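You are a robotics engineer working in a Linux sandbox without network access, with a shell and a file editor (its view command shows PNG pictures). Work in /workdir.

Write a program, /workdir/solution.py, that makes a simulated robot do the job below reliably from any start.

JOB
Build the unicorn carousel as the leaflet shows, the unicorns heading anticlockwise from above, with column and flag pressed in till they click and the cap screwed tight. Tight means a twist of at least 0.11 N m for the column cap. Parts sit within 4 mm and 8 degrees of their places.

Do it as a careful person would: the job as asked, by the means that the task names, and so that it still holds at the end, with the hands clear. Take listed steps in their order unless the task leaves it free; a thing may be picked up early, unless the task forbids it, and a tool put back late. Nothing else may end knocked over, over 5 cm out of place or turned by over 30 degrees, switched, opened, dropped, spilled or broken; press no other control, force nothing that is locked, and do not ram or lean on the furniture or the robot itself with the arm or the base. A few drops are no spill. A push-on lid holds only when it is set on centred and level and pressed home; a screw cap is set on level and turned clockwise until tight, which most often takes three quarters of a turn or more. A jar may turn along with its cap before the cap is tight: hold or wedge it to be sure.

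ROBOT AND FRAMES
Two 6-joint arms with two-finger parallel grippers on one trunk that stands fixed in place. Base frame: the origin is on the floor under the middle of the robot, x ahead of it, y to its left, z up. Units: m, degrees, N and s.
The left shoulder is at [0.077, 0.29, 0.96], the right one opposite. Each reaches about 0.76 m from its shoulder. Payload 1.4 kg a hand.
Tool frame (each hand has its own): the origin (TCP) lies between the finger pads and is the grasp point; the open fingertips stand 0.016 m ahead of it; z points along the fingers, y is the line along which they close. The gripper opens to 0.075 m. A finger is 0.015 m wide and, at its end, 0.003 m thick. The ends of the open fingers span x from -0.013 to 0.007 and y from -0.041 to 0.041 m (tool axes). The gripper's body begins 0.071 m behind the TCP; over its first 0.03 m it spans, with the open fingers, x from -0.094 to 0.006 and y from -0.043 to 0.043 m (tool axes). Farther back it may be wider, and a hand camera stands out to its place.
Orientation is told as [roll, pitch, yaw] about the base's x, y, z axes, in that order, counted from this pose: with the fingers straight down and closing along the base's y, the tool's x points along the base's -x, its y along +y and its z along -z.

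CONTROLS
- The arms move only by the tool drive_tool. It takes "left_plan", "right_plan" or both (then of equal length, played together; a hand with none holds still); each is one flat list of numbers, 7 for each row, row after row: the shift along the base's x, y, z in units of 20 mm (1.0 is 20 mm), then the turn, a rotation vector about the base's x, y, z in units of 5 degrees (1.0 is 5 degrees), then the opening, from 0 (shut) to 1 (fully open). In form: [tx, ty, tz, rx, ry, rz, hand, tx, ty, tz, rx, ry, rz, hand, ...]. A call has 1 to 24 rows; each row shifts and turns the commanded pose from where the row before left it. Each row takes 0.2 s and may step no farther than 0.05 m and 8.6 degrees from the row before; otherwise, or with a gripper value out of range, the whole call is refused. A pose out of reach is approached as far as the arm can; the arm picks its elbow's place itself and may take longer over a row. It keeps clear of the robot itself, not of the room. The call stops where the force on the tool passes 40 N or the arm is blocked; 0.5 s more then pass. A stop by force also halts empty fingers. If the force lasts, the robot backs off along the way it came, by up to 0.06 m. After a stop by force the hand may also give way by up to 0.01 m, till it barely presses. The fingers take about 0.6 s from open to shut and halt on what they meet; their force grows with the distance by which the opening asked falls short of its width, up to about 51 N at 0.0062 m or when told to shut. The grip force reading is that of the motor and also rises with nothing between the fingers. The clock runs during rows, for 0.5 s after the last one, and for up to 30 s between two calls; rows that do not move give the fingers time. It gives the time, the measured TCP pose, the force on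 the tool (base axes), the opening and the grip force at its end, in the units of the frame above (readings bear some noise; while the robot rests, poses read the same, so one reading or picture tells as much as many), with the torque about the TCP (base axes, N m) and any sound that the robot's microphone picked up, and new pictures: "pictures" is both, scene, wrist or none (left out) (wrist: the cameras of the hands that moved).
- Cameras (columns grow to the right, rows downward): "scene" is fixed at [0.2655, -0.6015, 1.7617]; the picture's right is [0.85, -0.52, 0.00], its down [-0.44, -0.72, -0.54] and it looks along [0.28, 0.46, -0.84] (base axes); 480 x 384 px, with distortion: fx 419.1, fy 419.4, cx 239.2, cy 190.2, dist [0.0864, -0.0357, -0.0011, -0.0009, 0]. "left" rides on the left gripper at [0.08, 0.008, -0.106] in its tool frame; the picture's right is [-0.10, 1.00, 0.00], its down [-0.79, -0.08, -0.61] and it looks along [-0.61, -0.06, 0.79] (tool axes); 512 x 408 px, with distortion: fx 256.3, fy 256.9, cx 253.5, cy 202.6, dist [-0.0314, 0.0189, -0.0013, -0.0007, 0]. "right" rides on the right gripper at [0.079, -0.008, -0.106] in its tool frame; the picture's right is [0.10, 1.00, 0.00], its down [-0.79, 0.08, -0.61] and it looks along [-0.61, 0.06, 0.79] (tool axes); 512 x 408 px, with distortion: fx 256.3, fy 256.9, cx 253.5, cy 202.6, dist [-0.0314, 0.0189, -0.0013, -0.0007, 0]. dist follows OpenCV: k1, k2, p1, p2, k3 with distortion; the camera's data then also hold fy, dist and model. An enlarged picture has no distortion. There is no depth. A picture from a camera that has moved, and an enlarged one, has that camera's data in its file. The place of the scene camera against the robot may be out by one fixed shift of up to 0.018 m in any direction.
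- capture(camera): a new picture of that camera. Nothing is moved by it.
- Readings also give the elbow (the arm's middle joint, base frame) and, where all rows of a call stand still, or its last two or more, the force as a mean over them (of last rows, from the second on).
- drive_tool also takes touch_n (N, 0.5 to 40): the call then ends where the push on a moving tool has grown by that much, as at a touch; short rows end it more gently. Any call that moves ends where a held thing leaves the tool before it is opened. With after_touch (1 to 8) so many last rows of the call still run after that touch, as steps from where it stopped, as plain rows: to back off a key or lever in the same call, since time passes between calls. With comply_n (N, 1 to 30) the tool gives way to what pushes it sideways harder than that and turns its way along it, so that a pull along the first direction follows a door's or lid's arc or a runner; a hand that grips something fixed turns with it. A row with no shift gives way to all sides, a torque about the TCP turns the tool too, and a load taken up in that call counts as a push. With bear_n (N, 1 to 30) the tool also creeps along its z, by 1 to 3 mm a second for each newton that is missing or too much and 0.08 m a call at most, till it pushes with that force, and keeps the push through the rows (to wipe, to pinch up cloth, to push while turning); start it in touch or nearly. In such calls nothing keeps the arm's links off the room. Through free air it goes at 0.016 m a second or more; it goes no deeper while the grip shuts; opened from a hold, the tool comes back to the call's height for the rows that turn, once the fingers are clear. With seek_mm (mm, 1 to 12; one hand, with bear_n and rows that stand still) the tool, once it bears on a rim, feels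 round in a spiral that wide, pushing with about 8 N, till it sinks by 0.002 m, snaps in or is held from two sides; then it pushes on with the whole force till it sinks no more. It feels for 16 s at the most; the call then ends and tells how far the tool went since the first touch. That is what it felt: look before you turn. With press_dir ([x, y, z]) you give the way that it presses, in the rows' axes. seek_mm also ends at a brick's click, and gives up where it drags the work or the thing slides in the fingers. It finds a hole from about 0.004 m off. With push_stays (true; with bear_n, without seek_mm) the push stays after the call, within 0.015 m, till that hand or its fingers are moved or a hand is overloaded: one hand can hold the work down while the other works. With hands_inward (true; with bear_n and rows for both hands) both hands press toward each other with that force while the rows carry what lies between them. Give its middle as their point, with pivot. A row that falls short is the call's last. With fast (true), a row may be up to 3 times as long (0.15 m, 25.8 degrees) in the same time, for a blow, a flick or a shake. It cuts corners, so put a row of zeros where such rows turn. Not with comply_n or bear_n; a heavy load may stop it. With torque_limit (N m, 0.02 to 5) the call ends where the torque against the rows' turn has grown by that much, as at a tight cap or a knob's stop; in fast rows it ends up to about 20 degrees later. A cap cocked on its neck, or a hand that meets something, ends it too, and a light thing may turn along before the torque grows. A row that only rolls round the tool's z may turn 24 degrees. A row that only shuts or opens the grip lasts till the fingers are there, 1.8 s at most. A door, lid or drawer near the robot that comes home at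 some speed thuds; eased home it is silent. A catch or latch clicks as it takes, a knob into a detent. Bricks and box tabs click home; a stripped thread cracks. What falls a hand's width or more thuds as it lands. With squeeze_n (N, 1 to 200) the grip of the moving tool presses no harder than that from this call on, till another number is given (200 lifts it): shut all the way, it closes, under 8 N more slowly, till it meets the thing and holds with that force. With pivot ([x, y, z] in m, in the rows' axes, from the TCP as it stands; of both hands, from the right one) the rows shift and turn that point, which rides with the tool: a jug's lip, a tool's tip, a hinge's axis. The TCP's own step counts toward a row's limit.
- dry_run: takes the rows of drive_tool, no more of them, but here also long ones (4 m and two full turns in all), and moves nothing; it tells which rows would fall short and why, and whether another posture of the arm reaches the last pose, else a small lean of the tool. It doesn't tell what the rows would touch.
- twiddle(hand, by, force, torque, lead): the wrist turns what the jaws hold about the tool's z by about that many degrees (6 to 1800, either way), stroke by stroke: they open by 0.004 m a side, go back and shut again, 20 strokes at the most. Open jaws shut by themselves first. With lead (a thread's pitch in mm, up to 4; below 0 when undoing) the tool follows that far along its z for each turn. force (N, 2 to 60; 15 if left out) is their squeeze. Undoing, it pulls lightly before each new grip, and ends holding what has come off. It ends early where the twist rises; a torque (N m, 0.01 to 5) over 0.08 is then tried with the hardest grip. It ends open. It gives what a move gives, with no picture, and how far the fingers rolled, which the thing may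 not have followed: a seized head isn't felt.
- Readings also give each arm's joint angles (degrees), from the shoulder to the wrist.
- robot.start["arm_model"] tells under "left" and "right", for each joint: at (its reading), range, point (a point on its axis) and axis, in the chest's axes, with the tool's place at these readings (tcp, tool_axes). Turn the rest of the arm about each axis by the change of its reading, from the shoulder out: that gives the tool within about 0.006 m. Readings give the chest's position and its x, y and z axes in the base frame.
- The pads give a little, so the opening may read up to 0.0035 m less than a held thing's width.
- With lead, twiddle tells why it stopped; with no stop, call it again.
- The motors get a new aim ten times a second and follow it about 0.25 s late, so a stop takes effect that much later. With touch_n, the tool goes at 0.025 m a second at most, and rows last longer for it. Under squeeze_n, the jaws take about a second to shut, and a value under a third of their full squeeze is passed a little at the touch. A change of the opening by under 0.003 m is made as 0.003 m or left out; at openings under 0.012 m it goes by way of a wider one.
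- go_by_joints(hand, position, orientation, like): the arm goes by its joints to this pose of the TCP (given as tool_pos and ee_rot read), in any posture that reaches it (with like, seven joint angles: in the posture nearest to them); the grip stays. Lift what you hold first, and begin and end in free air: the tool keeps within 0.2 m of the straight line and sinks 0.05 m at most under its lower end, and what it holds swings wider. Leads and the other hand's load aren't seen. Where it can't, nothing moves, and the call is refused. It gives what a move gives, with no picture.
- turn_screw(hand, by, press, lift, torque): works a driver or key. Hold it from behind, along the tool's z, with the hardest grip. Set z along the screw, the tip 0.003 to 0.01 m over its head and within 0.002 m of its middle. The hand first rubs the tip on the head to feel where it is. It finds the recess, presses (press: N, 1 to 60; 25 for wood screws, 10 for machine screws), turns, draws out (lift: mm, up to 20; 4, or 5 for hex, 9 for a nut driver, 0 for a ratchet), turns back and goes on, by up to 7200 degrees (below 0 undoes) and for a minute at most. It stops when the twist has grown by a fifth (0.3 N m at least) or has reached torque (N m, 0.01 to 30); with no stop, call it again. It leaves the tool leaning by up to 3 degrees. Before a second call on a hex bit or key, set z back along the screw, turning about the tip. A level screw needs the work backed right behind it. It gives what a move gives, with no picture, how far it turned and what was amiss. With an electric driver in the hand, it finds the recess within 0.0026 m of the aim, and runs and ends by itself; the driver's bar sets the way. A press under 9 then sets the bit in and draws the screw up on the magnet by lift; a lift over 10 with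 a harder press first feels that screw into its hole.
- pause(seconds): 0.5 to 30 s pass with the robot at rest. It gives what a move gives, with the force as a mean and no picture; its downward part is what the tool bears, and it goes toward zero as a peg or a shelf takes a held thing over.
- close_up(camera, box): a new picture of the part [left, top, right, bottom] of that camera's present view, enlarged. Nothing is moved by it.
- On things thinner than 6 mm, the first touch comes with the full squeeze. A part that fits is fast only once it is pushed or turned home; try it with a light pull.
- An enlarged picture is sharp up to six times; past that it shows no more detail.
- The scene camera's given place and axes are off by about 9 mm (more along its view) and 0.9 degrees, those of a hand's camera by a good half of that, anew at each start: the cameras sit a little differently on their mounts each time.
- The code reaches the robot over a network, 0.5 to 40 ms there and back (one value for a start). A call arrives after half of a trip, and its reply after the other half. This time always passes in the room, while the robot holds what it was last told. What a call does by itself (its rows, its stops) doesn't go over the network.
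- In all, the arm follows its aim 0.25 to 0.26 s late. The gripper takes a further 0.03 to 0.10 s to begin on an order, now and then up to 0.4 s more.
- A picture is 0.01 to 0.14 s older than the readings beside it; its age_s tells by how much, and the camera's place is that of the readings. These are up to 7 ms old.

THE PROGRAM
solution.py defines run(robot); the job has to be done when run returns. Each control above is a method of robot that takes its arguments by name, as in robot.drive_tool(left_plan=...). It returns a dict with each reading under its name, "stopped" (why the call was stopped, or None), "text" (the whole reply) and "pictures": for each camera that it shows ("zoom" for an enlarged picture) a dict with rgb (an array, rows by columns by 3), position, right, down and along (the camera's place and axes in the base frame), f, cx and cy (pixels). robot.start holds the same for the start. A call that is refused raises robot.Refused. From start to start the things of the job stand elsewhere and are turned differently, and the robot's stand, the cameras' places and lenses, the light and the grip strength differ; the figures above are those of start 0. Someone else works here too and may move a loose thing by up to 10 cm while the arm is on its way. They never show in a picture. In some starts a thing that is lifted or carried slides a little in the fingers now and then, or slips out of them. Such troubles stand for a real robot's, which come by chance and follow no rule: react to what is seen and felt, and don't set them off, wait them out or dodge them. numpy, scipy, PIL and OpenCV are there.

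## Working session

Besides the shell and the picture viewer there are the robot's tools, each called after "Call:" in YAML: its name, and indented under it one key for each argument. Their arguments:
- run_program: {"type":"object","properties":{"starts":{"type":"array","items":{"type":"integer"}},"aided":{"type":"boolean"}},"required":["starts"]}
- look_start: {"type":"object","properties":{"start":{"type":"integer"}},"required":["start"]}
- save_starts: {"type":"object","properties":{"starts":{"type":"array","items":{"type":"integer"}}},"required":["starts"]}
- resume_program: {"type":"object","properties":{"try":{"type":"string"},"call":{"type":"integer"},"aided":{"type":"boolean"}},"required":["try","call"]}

Start 0 reads:
clock: 0.0
left_tool_pos: [0.3027, 0.1351, 0.9614]
left_ee_rot: [-0.8, 0.2, -0.6]
left_force: [-0.2, 0.1, -0.1]
left_moment: [-0.01, -0.02, 0.0]
left_grip_width: 0.075
left_gripper_force: 0.1
left_joint angles: [29.6, 12.7, 0.0, 94.7, 72.4, 89.3, 29.0]
left_elbow: [0.1281, 0.2609, 1.218]
right_tool_pos: [0.266, -0.4587, 0.995]
right_ee_rot: [0.1, 0.4, -0.6]
right_force: [0.5, -0.4, -0.1]
right_moment: [-0.03, 0.04, -0.01]
right_grip_width: 0.075
right_gripper_force: 0.1
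right_joint angles: [-32.4, 5.7, 0.0, 95.3, 79.4, 90.1, -31.8]
right_elbow: [0.099, -0.325, 1.2228]
chest position: [-0.0, -0.0, 0.9598]
chest axes: [[1.0, 0.0, 0.0], [0.0, 1.0, 0.0], [0.0, 0.0, 1.0]]
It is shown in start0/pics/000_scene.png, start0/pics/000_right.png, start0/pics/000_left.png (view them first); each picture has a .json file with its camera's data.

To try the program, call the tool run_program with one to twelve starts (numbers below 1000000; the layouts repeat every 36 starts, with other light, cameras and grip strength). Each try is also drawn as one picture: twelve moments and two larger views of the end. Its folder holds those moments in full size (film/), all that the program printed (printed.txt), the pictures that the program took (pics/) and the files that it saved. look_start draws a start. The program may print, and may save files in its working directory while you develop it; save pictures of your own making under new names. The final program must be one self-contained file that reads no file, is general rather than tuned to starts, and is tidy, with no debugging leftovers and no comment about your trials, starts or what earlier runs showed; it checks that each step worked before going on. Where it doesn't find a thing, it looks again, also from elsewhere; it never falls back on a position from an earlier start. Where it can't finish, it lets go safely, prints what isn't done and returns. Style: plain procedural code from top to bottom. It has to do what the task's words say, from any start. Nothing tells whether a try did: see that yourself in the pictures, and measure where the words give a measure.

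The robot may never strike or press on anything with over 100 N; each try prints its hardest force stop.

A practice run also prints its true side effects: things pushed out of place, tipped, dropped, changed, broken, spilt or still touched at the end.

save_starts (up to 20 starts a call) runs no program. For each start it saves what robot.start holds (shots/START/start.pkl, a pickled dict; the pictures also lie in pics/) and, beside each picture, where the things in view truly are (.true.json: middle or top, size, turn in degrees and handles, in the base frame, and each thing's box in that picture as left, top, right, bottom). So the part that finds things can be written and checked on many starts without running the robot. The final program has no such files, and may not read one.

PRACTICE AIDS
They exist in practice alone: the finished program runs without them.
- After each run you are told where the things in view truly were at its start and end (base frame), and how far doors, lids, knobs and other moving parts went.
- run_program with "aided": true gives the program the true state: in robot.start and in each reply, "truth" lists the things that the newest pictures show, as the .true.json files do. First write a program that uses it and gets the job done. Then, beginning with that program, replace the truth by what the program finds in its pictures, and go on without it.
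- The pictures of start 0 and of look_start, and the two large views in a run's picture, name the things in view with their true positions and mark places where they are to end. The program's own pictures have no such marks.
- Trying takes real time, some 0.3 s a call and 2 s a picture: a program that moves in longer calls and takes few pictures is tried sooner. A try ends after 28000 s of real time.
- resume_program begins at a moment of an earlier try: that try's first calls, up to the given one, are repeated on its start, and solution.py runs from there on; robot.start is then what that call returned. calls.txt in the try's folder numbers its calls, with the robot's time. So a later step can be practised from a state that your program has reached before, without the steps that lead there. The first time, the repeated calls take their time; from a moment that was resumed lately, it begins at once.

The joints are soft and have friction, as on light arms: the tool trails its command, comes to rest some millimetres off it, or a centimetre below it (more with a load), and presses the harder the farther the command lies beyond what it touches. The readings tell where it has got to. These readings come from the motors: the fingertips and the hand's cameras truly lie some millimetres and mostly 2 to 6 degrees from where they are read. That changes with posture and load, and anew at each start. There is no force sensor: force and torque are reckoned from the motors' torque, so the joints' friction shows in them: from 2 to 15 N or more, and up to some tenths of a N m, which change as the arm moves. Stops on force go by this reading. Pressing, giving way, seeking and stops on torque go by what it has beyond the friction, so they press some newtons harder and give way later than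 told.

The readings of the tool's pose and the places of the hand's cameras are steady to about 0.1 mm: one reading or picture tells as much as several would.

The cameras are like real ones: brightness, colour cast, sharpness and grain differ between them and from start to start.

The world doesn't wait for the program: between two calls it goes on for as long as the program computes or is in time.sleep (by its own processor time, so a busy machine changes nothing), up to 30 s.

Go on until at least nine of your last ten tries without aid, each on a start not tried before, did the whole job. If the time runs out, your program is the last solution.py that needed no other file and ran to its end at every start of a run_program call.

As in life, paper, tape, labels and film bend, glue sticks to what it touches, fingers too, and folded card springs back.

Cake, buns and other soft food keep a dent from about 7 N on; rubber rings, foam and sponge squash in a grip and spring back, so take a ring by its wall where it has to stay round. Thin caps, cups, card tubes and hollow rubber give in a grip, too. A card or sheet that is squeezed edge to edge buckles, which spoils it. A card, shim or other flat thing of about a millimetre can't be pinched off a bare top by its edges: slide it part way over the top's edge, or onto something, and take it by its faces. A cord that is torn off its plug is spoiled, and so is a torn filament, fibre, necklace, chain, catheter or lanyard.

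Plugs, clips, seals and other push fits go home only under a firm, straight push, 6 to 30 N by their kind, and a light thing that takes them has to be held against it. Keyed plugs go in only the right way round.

```bash
cd /workdir && ls -laR . | head -50 && cat start0/pics/*.json; nproc; free -g; python3 -c "import cv2, scipy, numpy; print(cv2.__version__, scipy.__version__, numpy.__version__)"
```

```text
.:
total 16
drwxr-xr-x  4 agent agent 4096 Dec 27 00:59 .
drwxr-xr-x 22 root  root  4096 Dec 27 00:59 ..
drwxr-xr-x  2 agent agent 4096 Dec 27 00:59 pics
drwxr-xr-x  3 agent agent 4096 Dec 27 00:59 start0

./pics:
total 8
drwxr-xr-x 2 agent agent 4096 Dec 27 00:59 .
drwxr-xr-x 4 agent agent 4096 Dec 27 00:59 ..

./start0:
total 12
drwxr-xr-x 3 agent agent 4096 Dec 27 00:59 .
drwxr-xr-x 4 agent agent 4096 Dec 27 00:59 ..
drwxr-xr-x 2 agent agent 4096 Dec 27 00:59 pics

./start0/pics:
total 856
drwxr-xr-x 2 agent agent   4096 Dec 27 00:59 .
drwxr-xr-x 3 agent agent   4096 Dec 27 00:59 ..
-rw-r--r-- 1 agent agent    280 Jan  1  1970 000_left.json
-rw-r--r-- 1 agent agent 257930 Jan  1  1970 000_left.png
-rw-r--r-- 1 agent agent    279 Jan  1  1970 000_right.json
-rw-r--r-- 1 agent agent 277224 Jan  1  1970 000_right.png
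-rw-r--r-- 1 agent agent    279 Jan  1  1970 000_scene.json
-rw-r--r-- 1 agent agent 316020 Jan  1  1970 000_scene.png
{"position": [0.2237, 0.1457, 1.0683], "right": [0.1079, 0.9941, -0.0124], "down": [0.7884, -0.0779, 0.6103], "along": [0.6057, -0.0756, -0.7921], "f": 256.3, "cx": 253.5, "cy": 202.6, "fy": 256.9, "dist": [-0.0314, 0.0189, -0.0013, -0.0007, 0], "model": "radial", "age_s": 0.015}{"position": [0.1868, -0.4658, 1.1019], "right": [-0.0881, 0.9961, 0.0044], "down": [0.7925, 0.0674, 0.6061], "along": [0.6035, 0.0569, -0.7954], "f": 256.3, "cx": 253.5, "cy": 202.6, "fy": 256.9, "dist": [-0.0314, 0.0189, -0.0013, -0.0007, 0], "model": "radial", "age_s": 0.027}{"position": [0.2655, -0.6015, 1.7617], "right": [0.8513, -0.5248, 0.0], "down": [-0.4422, -0.7173, -0.5385], "along": [0.2826, 0.4584, -0.8426], "f": 419.1, "cx": 239.2, "cy": 190.2, "fy": 419.4, "dist": [0.0864, -0.0357, -0.0011, -0.0009, 0], "model": "radial", "age_s": 0.035}2
               total        used        free      shared  buff/cache   available
Mem:               3           0           3           0           0           3
Swap:              0           0           0
4.12.0 1.16.1 2.3.5
```

View /workdir/start0/pics/000_scene.png

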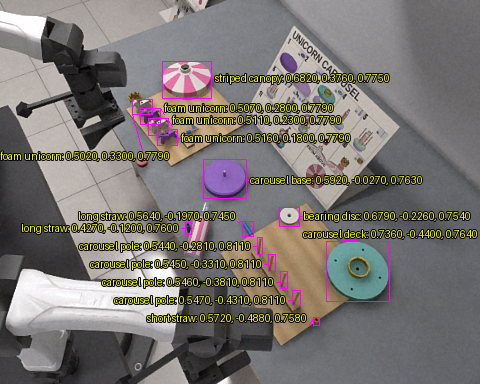

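View /workdir/start0/pics/000_right.png

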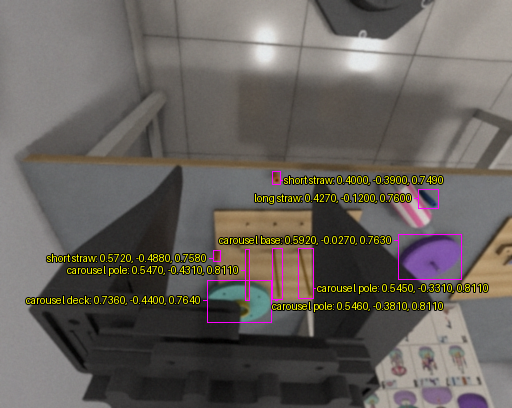

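View /workdir/start0/pics/000_left.png

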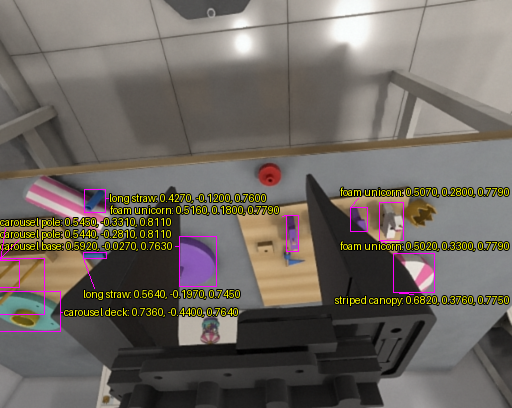

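Call:
save_starts:
  starts: [0,1,2,3,4,5,6,7,8,9,10,11,12,13,14,15,16,17,18,19]

```text
shots/0: start.pkl, pics/000_scene.true.json, pics/000_right.true.json, pics/000_left.true.json
shots/1: start.pkl, pics/000_scene.true.json, pics/000_right.true.json, pics/000_left.true.json
shots/2: start.pkl, pics/000_scene.true.json, pics/000_right.true.json, pics/000_left.true.json
shots/3: start.pkl, pics/000_scene.true.json, pics/000_right.true.json, pics/000_left.true.json
shots/4: start.pkl, pics/000_scene.true.json, pics/000_right.true.json, pics/000_left.true.json
shots/5: start.pkl, pics/000_scene.true.json, pics/000_right.true.json, pics/000_left.true.json
shots/6: start.pkl, pics/000_scene.true.json, pics/000_right.true.json, pics/000_left.true.json
shots/7: start.pkl, pics/000_scene.true.json, pics/000_right.true.json, pics/000_left.true.json
shots/8: start.pkl, pics/000_scene.true.json, pics/000_right.true.json, pics/000_left.true.json
shots/9: start.pkl, pics/000_scene.true.json, pics/000_right.true.json, pics/000_left.true.json
shots/10: start.pkl, pics/000_scene.true.json, pics/000_right.true.json, pics/000_left.true.json
shots/11: start.pkl, pics/000_scene.true.json, pics/000_right.true.json, pics/000_left.true.json
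shots/12: start.pkl, pics/000_scene.true.json, pics/000_right.true.json, pics/000_left.true.json
shots/13: start.pkl, pics/000_scene.true.json, pics/000_right.true.json, pics/000_left.true.json
shots/14: start.pkl, pics/000_scene.true.json, pics/000_right.true.json, pics/000_left.true.json
shots/15: start.pkl, pics/000_scene.true.json, pics/000_right.true.json, pics/000_left.true.json
shots/16: start.pkl, pics/000_scene.true.json, pics/000_right.true.json, pics/000_left.true.json
shots/17: start.pkl, pics/000_scene.true.json, pics/000_right.true.json, pics/000_left.true.json
shots/18: start.pkl, pics/000_scene.true.json, pics/000_right.true.json, pics/000_left.true.json
shots/19: start.pkl, pics/000_scene.true.json, pics/000_right.true.json, pics/000_left.true.json
```

```bash
cd /workdir && ls -R shots | head -30; cat shots/0/pics/*scene*.true.json
```

```text
shots:
0
1
10
11
12
13
14
15
16
17
18
19
2
3
4
5
6
7
8
9

shots/0:
pics
start.pkl

shots/0/pics:
000_left.json
000_left.png
000_left.true.json
{"time_s": 0.0, "things": [{"name": "carousel base", "centre": [0.592, -0.027, 0.763], "size": [0.124, 0.124, 0.046], "yaw": -73.0, "tilt": 0, "foot_top_z": [0.74, 0.786], "box": [203, 159, 246, 198]}, {"name": "bearing disc", "centre": [0.679, -0.226, 0.754], "size": [0.05, 0.05, 0.01], "yaw": -39.0, "tilt": 0, "foot_top_z": [0.749, 0.759], "box": [279, 207, 299, 226]}, {"name": "carousel deck", "centre": [0.736, -0.44, 0.764], "size": [0.15, 0.15, 0.031], "yaw": -144.0, "tilt": 0, "foot_top_z": [0.749, 0.78], "box": [326, 241, 389, 301]}, {"name": "carousel pole", "centre": [0.544, -0.281, 0.811], "size": [0.006, 0.006, 0.124], "yaw": -89.0, "tilt": 2, "foot_top_z": [0.749, 0.873], "box": [257, 237, 262, 254]}, {"name": "long straw", "centre": [0.427, -0.12, 0.76], "size":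 [0.012, 0.012, 0.04], "yaw": -94.0, "tilt": 0, "foot_top_z": [0.74, 0.78], "box": [185, 222, 191, 234]}, {"name": "foam unicorn", "centre": [0.502, 0.33, 0.779], "size": [0.064, 0.012, 0.061], "yaw": -175.0, "tilt": 0, "foot_top_z": [0.749, 0.81], "box": [132, 99, 152, 114]}, {"name": "carousel pole", "centre": [0.545, -0.331, 0.811], "size": [0.006, 0.006, 0.124], "yaw": -89.0, "tilt": 2, "foot_top_z": [0.749, 0.873], "box": [268, 254, 275, 271]}, {"name": "short straw", "centre": [0.4, -0.39, 0.749], "size": [0.012, 0.012, 0.019], "yaw": -148.0, "tilt": 0, "foot_top_z": [0.74, 0.759]}, {"name": "foam unicorn", "centre": [0.507, 0.28, 0.779], "size": [0.064, 0.012, 0.061], "yaw": -175.0, "tilt": 0, "foot_top_z": [0.749, 0.81], "box": [140, 108, 160, 124]}, {"name": "carousel pole", "centre": [0.546, -0.381, 0.811], "size": [0.006, 0.006, 0.124], "yaw": -89.0, "tilt": 2, "foot_top_z": [0.749, 0.873], "box": [280, 271, 287, 288]}, {"name": "long straw", "centre": [0.564, -0.197, 0.745], "size": [0.012, 0.012, 0.04], "yaw": -1.0, "tilt": 90, "foot_top_z": [0.738, 0.753], "box": [242, 221, 253, 236]}, {"name": "foam unicorn", "centre": [0.511, 0.23, 0.779], "size": [0.064, 0.012, 0.061], "yaw": -175.0, "tilt": 0, "foot_top_z": [0.749, 0.81], "box": [148, 118, 168, 135]}, {"name": "carousel pole", "centre": [0.547, -0.431, 0.811], "size": [0.006, 0.006, 0.124], "yaw": -89.0, "tilt": 2, "foot_top_z": [0.749, 0.873], "box": [292, 290, 300, 305]}, {"name": "short straw", "centre": [0.572, -0.488, 0.758], "size": [0.012, 0.012, 0.019], "yaw": -89.0, "tilt": 0, "foot_top_z": [0.749, 0.768], "box": [313, 317, 319, 325]}, {"name": "foam unicorn", "centre": [0.516, 0.18, 0.779], "size": [0.064, 0.012, 0.061], "yaw": -175.0, "tilt": 0, "foot_top_z": [0.749, 0.81], "box": [157, 129,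 177, 145]}, {"name": "striped canopy", "centre": [0.682, 0.376, 0.775], "size": [0.16, 0.16, 0.056], "yaw": -94.0, "tilt": 5, "foot_top_z": [0.738, 0.811], "box": [162, 61, 211, 98]}]}
```

```bash
cd /workdir && cat > solution.py <<'EOF'
from PIL import Image
def run(robot):
    print({k:v for k,v in robot.start.items() if k not in ('pictures',)})
    def cu(name, cam, box):
        r = robot.close_up(camera=cam, box=box)
        Image.fromarray(r['pictures']['zoom']['rgb']).save(name+'.png')
        print(name, {k:v for k,v in r['pictures']['zoom'].items() if k!='rgb'}, r['pictures']['zoom']['rgb'].shape)
        return r
    r=cu('leaf','scene',[255,20,405,220])
    print(r['text'])
    cu('leaf1','scene',[260,25,340,105])
    cu('leaf2','scene',[320,60,400,140])
    cu('leaf3','scene',[260,90,340,170])
    cu('leaf4','scene',[300,130,380,210])
    cu('tray1','scene',[120,55,250,175])
    cu('tray2','scene',[220,190,400,350])
    cu('mid','scene',[165,150,265,260])
EOF
```

```text
(no output)
```

Call:
run_program:
  starts: [0]
  aided: true

```text
start 0: the program ran to its end; ended at 1 s after 8 calls; force stops 0; side effects: none; picture: runs/002_start0/film.png
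truly, at the start (base frame, m): carousel base middle [0.592, -0.027, 0.763], turned -73.0 degrees; bearing disc middle [0.679, -0.226, 0.754], turned -39.0 degrees; carousel deck middle [0.736, -0.44, 0.764], turned -144.0 degrees; carousel pole middle [0.544, -0.281, 0.811], turned -89.0 degrees; long straw middle [0.427, -0.12, 0.76], turned -94.0 degrees; foam unicorn middle [0.502, 0.33, 0.779], turned -175.0 degrees; carousel pole middle [0.545, -0.331, 0.811], turned -89.0 degrees; short straw middle [0.4, -0.39, 0.749], turned -148.0 degrees; foam unicorn middle [0.507, 0.28, 0.779], turned -175.0 degrees; carousel pole middle [0.546, -0.381, 0.811], turned -89.0 degrees; long straw middle [0.564, -0.197, 0.745], turned -1.0 degrees; foam unicorn middle [0.511, 0.23, 0.779], turned -175.0 degrees; carousel pole middle [0.547, -0.431, 0.811], turned -89.0 degrees; short straw middle [0.572, -0.488, 0.758], turned -89.0 degrees; foam unicorn middle [0.516, 0.18, 0.779], turned -175.0 degrees; striped canopy middle [0.682, 0.376, 0.775], turned -94.0 degrees
truly, at the end (base frame, m): carousel base middle [0.592, -0.027, 0.763], turned -73.0 degrees; bearing disc middle [0.679, -0.226, 0.754], turned -39.0 degrees; carousel deck middle [0.736, -0.44, 0.764], turned -144.0 degrees; carousel pole middle [0.544, -0.281, 0.811], turned -89.0 degrees; long straw middle [0.427, -0.12, 0.76], turned -94.0 degrees; foam unicorn middle [0.502, 0.33, 0.779], turned -175.0 degrees; carousel pole middle [0.545, -0.331, 0.811], turned -89.0 degrees; short straw middle [0.4, -0.39, 0.749], turned -148.0 degrees; foam unicorn middle [0.507, 0.28, 0.779], turned -175.0 degrees; carousel pole middle [0.546, -0.381, 0.811], turned -89.0 degrees; long straw middle [0.564,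 -0.197, 0.745], turned -1.0 degrees; foam unicorn middle [0.511, 0.23, 0.779], turned -175.0 degrees; carousel pole middle [0.547, -0.431, 0.811], turned -89.0 degrees; short straw middle [0.572, -0.488, 0.758], turned -89.0 degrees; foam unicorn middle [0.516, 0.18, 0.779], turned -175.0 degrees; striped canopy middle [0.682, 0.376, 0.775], turned -94.0 degrees
46, -0.4807, 0.2006], [0.311, -0.4595, 0.1656]], 'axis': [[0.0, 0.0, 1.0], [0.536, 0.8442, 0.0], [0.0, 0.0, 0.0], [0.536, 0.8442, 0.0], [0.536, 0.8442, 0.0], [-0.8442, 0.536, 0.0075], [-0.0073, 0.0026, -1.0]], 'slides': [False, False, False, False, False, False, False], 'tcp': [0.2661, -0.4587, 0.0349], 'tool_axes': [[-0.9999, 0.0098, 0.0073], [0.0098, 1.0, 0.0025], [-0.0073, 0.0026, -1.0]]}}}
leaf {'position': array([ 0.2655, -0.6015,  1.7617]), 'right': array([ 0.8513, -0.5248,  0.    ]), 'down': array([-0.4422, -0.7173, -0.5385]), 'along': array([ 0.2826,  0.4584, -0.8426]), 'f': 814.9, 'cx': 65.3, 'cy': 326.0, 'age_s': 0.042} (384, 480, 3)
1.94 times; it has an f, cx and cy of its own
leaf1 {'position': array([ 0.2655, -0.6015,  1.7617]), 'right': array([ 0.8513, -0.5248,  0.    ]), 'down': array([-0.4422, -0.7173, -0.5385]), 'along': array([ 0.2826,  0.4584, -0.8426]), 'f': 2051.7, 'cx': -55.2, 'cy': 797.3, 'age_s': 0.028} (384, 480, 3)
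leaf2 {'position': array([ 0.2655, -0.6015,  1.7617]), 'right': array([ 0.8513, -0.5248,  0.    ]), 'down': array([-0.4422, -0.7173, -0.5385]), 'along': array([ 0.2826,  0.4584, -0.8426]), 'f': 2033.0, 'cx': -339.4, 'cy': 624.1, 'age_s': 0.014} (384, 480, 3)
leaf3 {'position': array([ 0.2655, -0.6015,  1.7617]), 'right': array([ 0.8513, -0.5248,  0.    ]), 'down': array([-0.4422, -0.7173, -0.5385]), 'along': array([ 0.2826,  0.4584, -0.8426]), 'f': 2022.8, 'cx': -52.3, 'cy': 480.5, 'age_s': 0.034} (384, 480, 3)
leaf4 {'position': array([ 0.2655, -0.6015,  1.7617]), 'right': array([ 0.8513, -0.5248,  0.    ]), 'down': array([-0.4422, -0.7173, -0.5385]), 'along': array([ 0.2826,  0.4584, -0.8426]), 'f': 2018.7, 'cx': -242.3, 'cy': 288.5, 'age_s': 0.02} (384, 480, 3)
tray1 {'position': array([ 0.2655, -0.6015,  1.7617]), 'right': array([ 0.8513, -0.5248,  0.    ]), 'down': array([-0.4422, -0.7173, -0.5385]), 'along': array([ 0.2826,  0.4584, -0.8426]), 'f': 1355.4, 'cx': 413.7, 'cy': 432.6, 'age_s': 0.039} (384, 480, 3)
tray2 {'position': array([ 0.2655, -0.6015,  1.7617]), 'right': array([ 0.8513, -0.5248,  0.    ]), 'down': array([-0.4422, -0.7173, -0.5385]), 'along': array([ 0.2826,  0.4584, -0.8426]), 'f': 1017.5, 'cx': 70.1, 'cy': 0.3, 'age_s': 0.035} (384, 480, 3)
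mid {'position': array([ 0.2655, -0.6015,  1.7617]), 'right': array([ 0.8513, -0.5248,  0.    ]), 'down': array([-0.4422, -0.7173, -0.5385]), 'along': array([ 0.2826,  0.4584, -0.8426]), 'f': 1466.2, 'cx': 324.1, 'cy': 140.3, 'age_s': 0.042} (384, 480, 3)
```

```bash
cd /workdir && ls -R runs/002_start0 | head -50; head -c 6000 runs/002_start0/printed.txt; cat > mont.py <<'EOF'
import sys
from PIL import Image
def mont(files, out, cols=2, scale=1.0):
    ims=[Image.open(f).convert('RGB') for f in files]
    ims=[i.resize((int(i.width*scale),int(i.height*scale)),Image.LANCZOS) for i in ims]
    w=max(i.width for i in ims);h=max(i.height for i in ims)
    rows=(len(ims)+cols-1)//cols
    M=Image.new('RGB',(w*cols,h*rows))
    for k,i in enumerate(ims): M.paste(i,((k%cols)*w,(k//cols)*h))
    M.save(out)
if __name__=='__main__':
    mont(sys.argv[4:],sys.argv[1],int(sys.argv[2]),float(sys.argv[3]))
EOF
cd runs/002_start0; python3 ../../mont.py /tmp/a.png 2 1.6 leaf1.png leaf2.png leaf3.png leaf4.png;  python3 ../../mont.py /tmp/b.png 2 1.6 leaf.png tray1.png tray2.png mid.png
```

```text
runs/002_start0:
calls.txt
film
film.png
leaf.png
leaf1.png
leaf2.png
leaf3.png
leaf4.png
mid.png
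pics
printed.txt
solution.py
tray1.png
tray2.png

runs/002_start0/film:
00_0s.png
01_0s.png
02_0s.png
03_0s.png
04_0s.png
05_0s.png
06_1s.png
07_1s.png
08_1s.png
09_1s.png
10_1s.png
11_1s.png

runs/002_start0/pics:
000_left.json
000_left.png
000_right.json
000_right.png
000_scene.json
000_scene.png
001_zoom.json
001_zoom.png
002_zoom.json
002_zoom.png
003_zoom.json
003_zoom.png
004_zoom.json
004_zoom.png
005_zoom.json
005_zoom.png
006_zoom.json
006_zoom.png
007_zoom.json
{'stopped': None, 'text': 'clock: 0.0\nleft_tool_pos: [0.3027, 0.1351, 0.9614]\nleft_ee_rot: [-0.8, 0.2, -0.6]\nleft_force: [-0.2, 0.1, -0.1]\nleft_moment: [-0.01, -0.02, 0.0]\nleft_grip_width: 0.075\nleft_gripper_force: 0.1\nleft_joint angles: [29.6, 12.7, 0.0, 94.7, 72.4, 89.3, 29.0]\nleft_elbow: [0.1281, 0.2609, 1.218]\nright_tool_pos: [0.266, -0.4587, 0.995]\nright_ee_rot: [0.1, 0.4, -0.6]\nright_force: [0.5, -0.4, -0.1]\nright_moment: [-0.03, 0.04, -0.01]\nright_grip_width: 0.075\nright_gripper_force: 0.1\nright_joint angles: [-32.4, 5.7, 0.0, 95.3, 79.4, 90.1, -31.8]\nright_elbow: [0.099, -0.325, 1.2228]\nchest position: [-0.0, -0.0, 0.9598]\nchest axes: [[1.0, 0.0, 0.0], [0.0, 1.0, 0.0], [0.0, 0.0, 1.0]]', 'clock': 0.0, 'left_tool_pos': [0.3027, 0.1351, 0.9614], 'left_ee_rot': [-0.8, 0.2, -0.6], 'left_force': [-0.2, 0.1, -0.1], 'left_moment': [-0.01, -0.02, 0.0], 'left_grip_width': 0.075, 'left_gripper_force': 0.1, 'left_joint angles': [29.6, 12.7, 0.0, 94.7, 72.4, 89.3, 29.0], 'left_elbow': [0.1281, 0.2609, 1.218], 'right_tool_pos': [0.266, -0.4587, 0.995], 'right_ee_rot': [0.1, 0.4, -0.6], 'right_force': [0.5, -0.4, -0.1], 'right_moment': [-0.03, 0.04, -0.01], 'right_grip_width': 0.075, 'right_gripper_force': 0.1, 'right_joint angles': [-32.4, 5.7, 0.0, 95.3, 79.4, 90.1, -31.8], 'right_elbow': [0.099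, -0.325, 1.2228], 'chest position': [-0.0, -0.0, 0.9598], 'chest axes': [[1.0, 0.0, 0.0], [0.0, 1.0, 0.0], [0.0, 0.0, 1.0]], 'truth': [{'name': 'carousel base', 'centre': [0.592, -0.027, 0.763], 'size': [0.124, 0.124, 0.046], 'yaw': -73.0, 'tilt': 0, 'foot_top_z': [0.74, 0.786]}, {'name': 'bearing disc', 'centre': [0.679, -0.226, 0.754], 'size': [0.05, 0.05, 0.01], 'yaw': -39.0, 'tilt': 0, 'foot_top_z': [0.749, 0.759]}, {'name': 'carousel deck', 'centre': [0.736, -0.44, 0.764], 'size': [0.15, 0.15, 0.031], 'yaw': -144.0, 'tilt': 0, 'foot_top_z': [0.749, 0.78]}, {'name': 'carousel pole', 'centre': [0.544, -0.281, 0.811], 'size': [0.006, 0.006, 0.124], 'yaw': -89.0, 'tilt': 2, 'foot_top_z': [0.749, 0.873]}, {'name': 'long straw', 'centre': [0.427, -0.12, 0.76], 'size': [0.012, 0.012, 0.04], 'yaw': -94.0, 'tilt': 0, 'foot_top_z': [0.74, 0.78]}, {'name': 'foam unicorn', 'centre': [0.502, 0.33, 0.779], 'size': [0.064, 0.012, 0.061], 'yaw': -175.0, 'tilt': 0, 'foot_top_z': [0.749, 0.81]}, {'name': 'carousel pole', 'centre': [0.545, -0.331, 0.811], 'size': [0.006, 0.006, 0.124], 'yaw': -89.0, 'tilt': 2, 'foot_top_z': [0.749, 0.873]}, {'name': 'short straw', 'centre': [0.4, -0.39, 0.749], 'size': [0.012, 0.012, 0.019], 'yaw': -148.0, 'tilt': 0, 'foot_top_z': [0.74, 0.759]}, {'name': 'foam unicorn', 'centre': [0.507, 0.28, 0.779], 'size': [0.064, 0.012, 0.061], 'yaw': -175.0, 'tilt': 0, 'foot_top_z': [0.749, 0.81]}, {'name': 'carousel pole', 'centre': [0.546, -0.381, 0.811], 'size': [0.006, 0.006, 0.124], 'yaw': -89.0, 'tilt': 2, 'foot_top_z': [0.749, 0.873]}, {'name': 'long straw', 'centre': [0.564, -0.197, 0.745], 'size': [0.012, 0.012, 0.04], 'yaw': -1.0, 'tilt': 90, 'foot_top_z': [0.738, 0.753]}, {'name': 'foam unicorn', 'centre': [0.511, 0.23, 0.779], 'size': [0.064, 0.012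, 0.061], 'yaw': -175.0, 'tilt': 0, 'foot_top_z': [0.749, 0.81]}, {'name': 'carousel pole', 'centre': [0.547, -0.431, 0.811], 'size': [0.006, 0.006, 0.124], 'yaw': -89.0, 'tilt': 2, 'foot_top_z': [0.749, 0.873]}, {'name': 'short straw', 'centre': [0.572, -0.488, 0.758], 'size': [0.012, 0.012, 0.019], 'yaw': -89.0, 'tilt': 0, 'foot_top_z': [0.749, 0.768]}, {'name': 'foam unicorn', 'centre': [0.516, 0.18, 0.779], 'size': [0.064, 0.012, 0.061], 'yaw': -175.0, 'tilt': 0, 'foot_top_z': [0.749, 0.81]}, {'name': 'striped canopy', 'centre': [0.682, 0.376, 0.775], 'size': [0.16, 0.16, 0.056], 'yaw': -94.0, 'tilt': 5, 'foot_top_z': [0.738, 0.811]}], 'arm_model': {'left': {'at': [29.6, 12.72, 0.0, 94.67, 72.38, 89.26, 29.01], 'range': [[-148.0, 173.0], [-88.0, 118.0], [0.0, 0.0], [2.0, 175.0], [-88.0, 88.0], [2.0, 178.0], [-118.0, 118.0]], 'point': [[0.06, 0.3, -0.0409], [0.0774, 0.2901, 0.0], [0.0774, 0.2901, 0.0], [0.1279, 0.2614, 0.2575], [0.3468, 0.1371, 0.2416], [0.3814, 0.1174, 0.1678], [0.347, 0.1365, 0.1323]], 'axis': [[0.0, 0.0, -1.0], [0.4939, 0.8695, 0.0], [0.0, 0.0, 0.0], [0.4939, 0.8695, 0.0], [0.4939, 0.8695, 0.0], [0.8695, -0.4939, 0.0041], [0.0028, 0.0132, 0.9999]], 'slides': [False, False, False, False, False, False, False], 'tcp': [0.3026, 0.1352, 0.0014], 'tool_axes': [[-0.9999, 0.0104, 0.0026], [0.0103, 0.9999, -0.0133], [-0.0028, -0.0132, -0.9999]]}, 'right': {'at': [-32.41, 5.71, 0.0, 95.27, 79.45, 90.1, -31.85], 'range': [[-148.0, 173.0], [-88.0, 118.0], [0.0, 0.0], [2.0, 175.0], [-88.0, 88.0], [2.0, 178.0], [-118.0, 118.0]], 'point': [[0.06, -0.3, -0.0409], [0.0769, -0.3107, 0.0], [0.0769, -0.3107, 0.0], [0.0991, -0.3248, 0.2627], [0.3118, -0.4598, 0.2749], [0.3446, -0.4807, 0.2006], [0.311, -0.4595, 0.1656]], 'axis': [[0.0, 0.0, 1.0], [0.536, 0.8442, 0.0],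 [0.0, 0.0, 0.0], [0.536, 0.8442, 0.0], [0.536, 0.8442, 0.0], [-0.8442, 0.536, 0.0075], [-0.0073, 0.0026, -1.0]], 'slides': [False, False, False, False, False, False, False], 'tcp': [0.2661, -0.4587, 0.0349], 'tool_axes': [[-0.9999, 0.0098, 0.0073], [0.0098, 1.0, 0.0025], [-0.0073, 0.0026, -1.0]]}}}
leaf {'position': array([ 0.2655, -0.6015,  1.7617]), 'right': array([ 0.8513, -0.5248,  0.    ]), 'down': array([-0.4422, -0.7173, -0.5385]), 'along': array([ 0.2826,  0.4584, -0.8426]), 'f': 814.9, 'cx': 65.3, 'cy': 326.0, 'age_s': 0.042} (384, 480, 3)
1.94 times; it has an f, cx and cy of its own
leaf1 {'position': array([ 0.2655, -0.6015,  1.7617]), 'right': array([ 0.8513, -0.5248,  0.    ]), 'down': array([-0.4422, -0.7173, -0.5385]), 'along': array([ 0.2826,  0.4584, -0.8426]), 'f': 2051.7, 'cx': -55.2, 'cy': 797.3, 'age_s': 0.028} (384, 480, 3)
leaf2 {'position': array([ 0.2655, -0.6015,  1.7617]), 'right': array([ 0.8513, -0.5248,  0.    ]), 'down': array([-0.4422, -0.7173, -0.5385]), 'along': array([ 0.2826,  0.4584, -0.8426]), 'f': 2033.0, 'cx': -3
```

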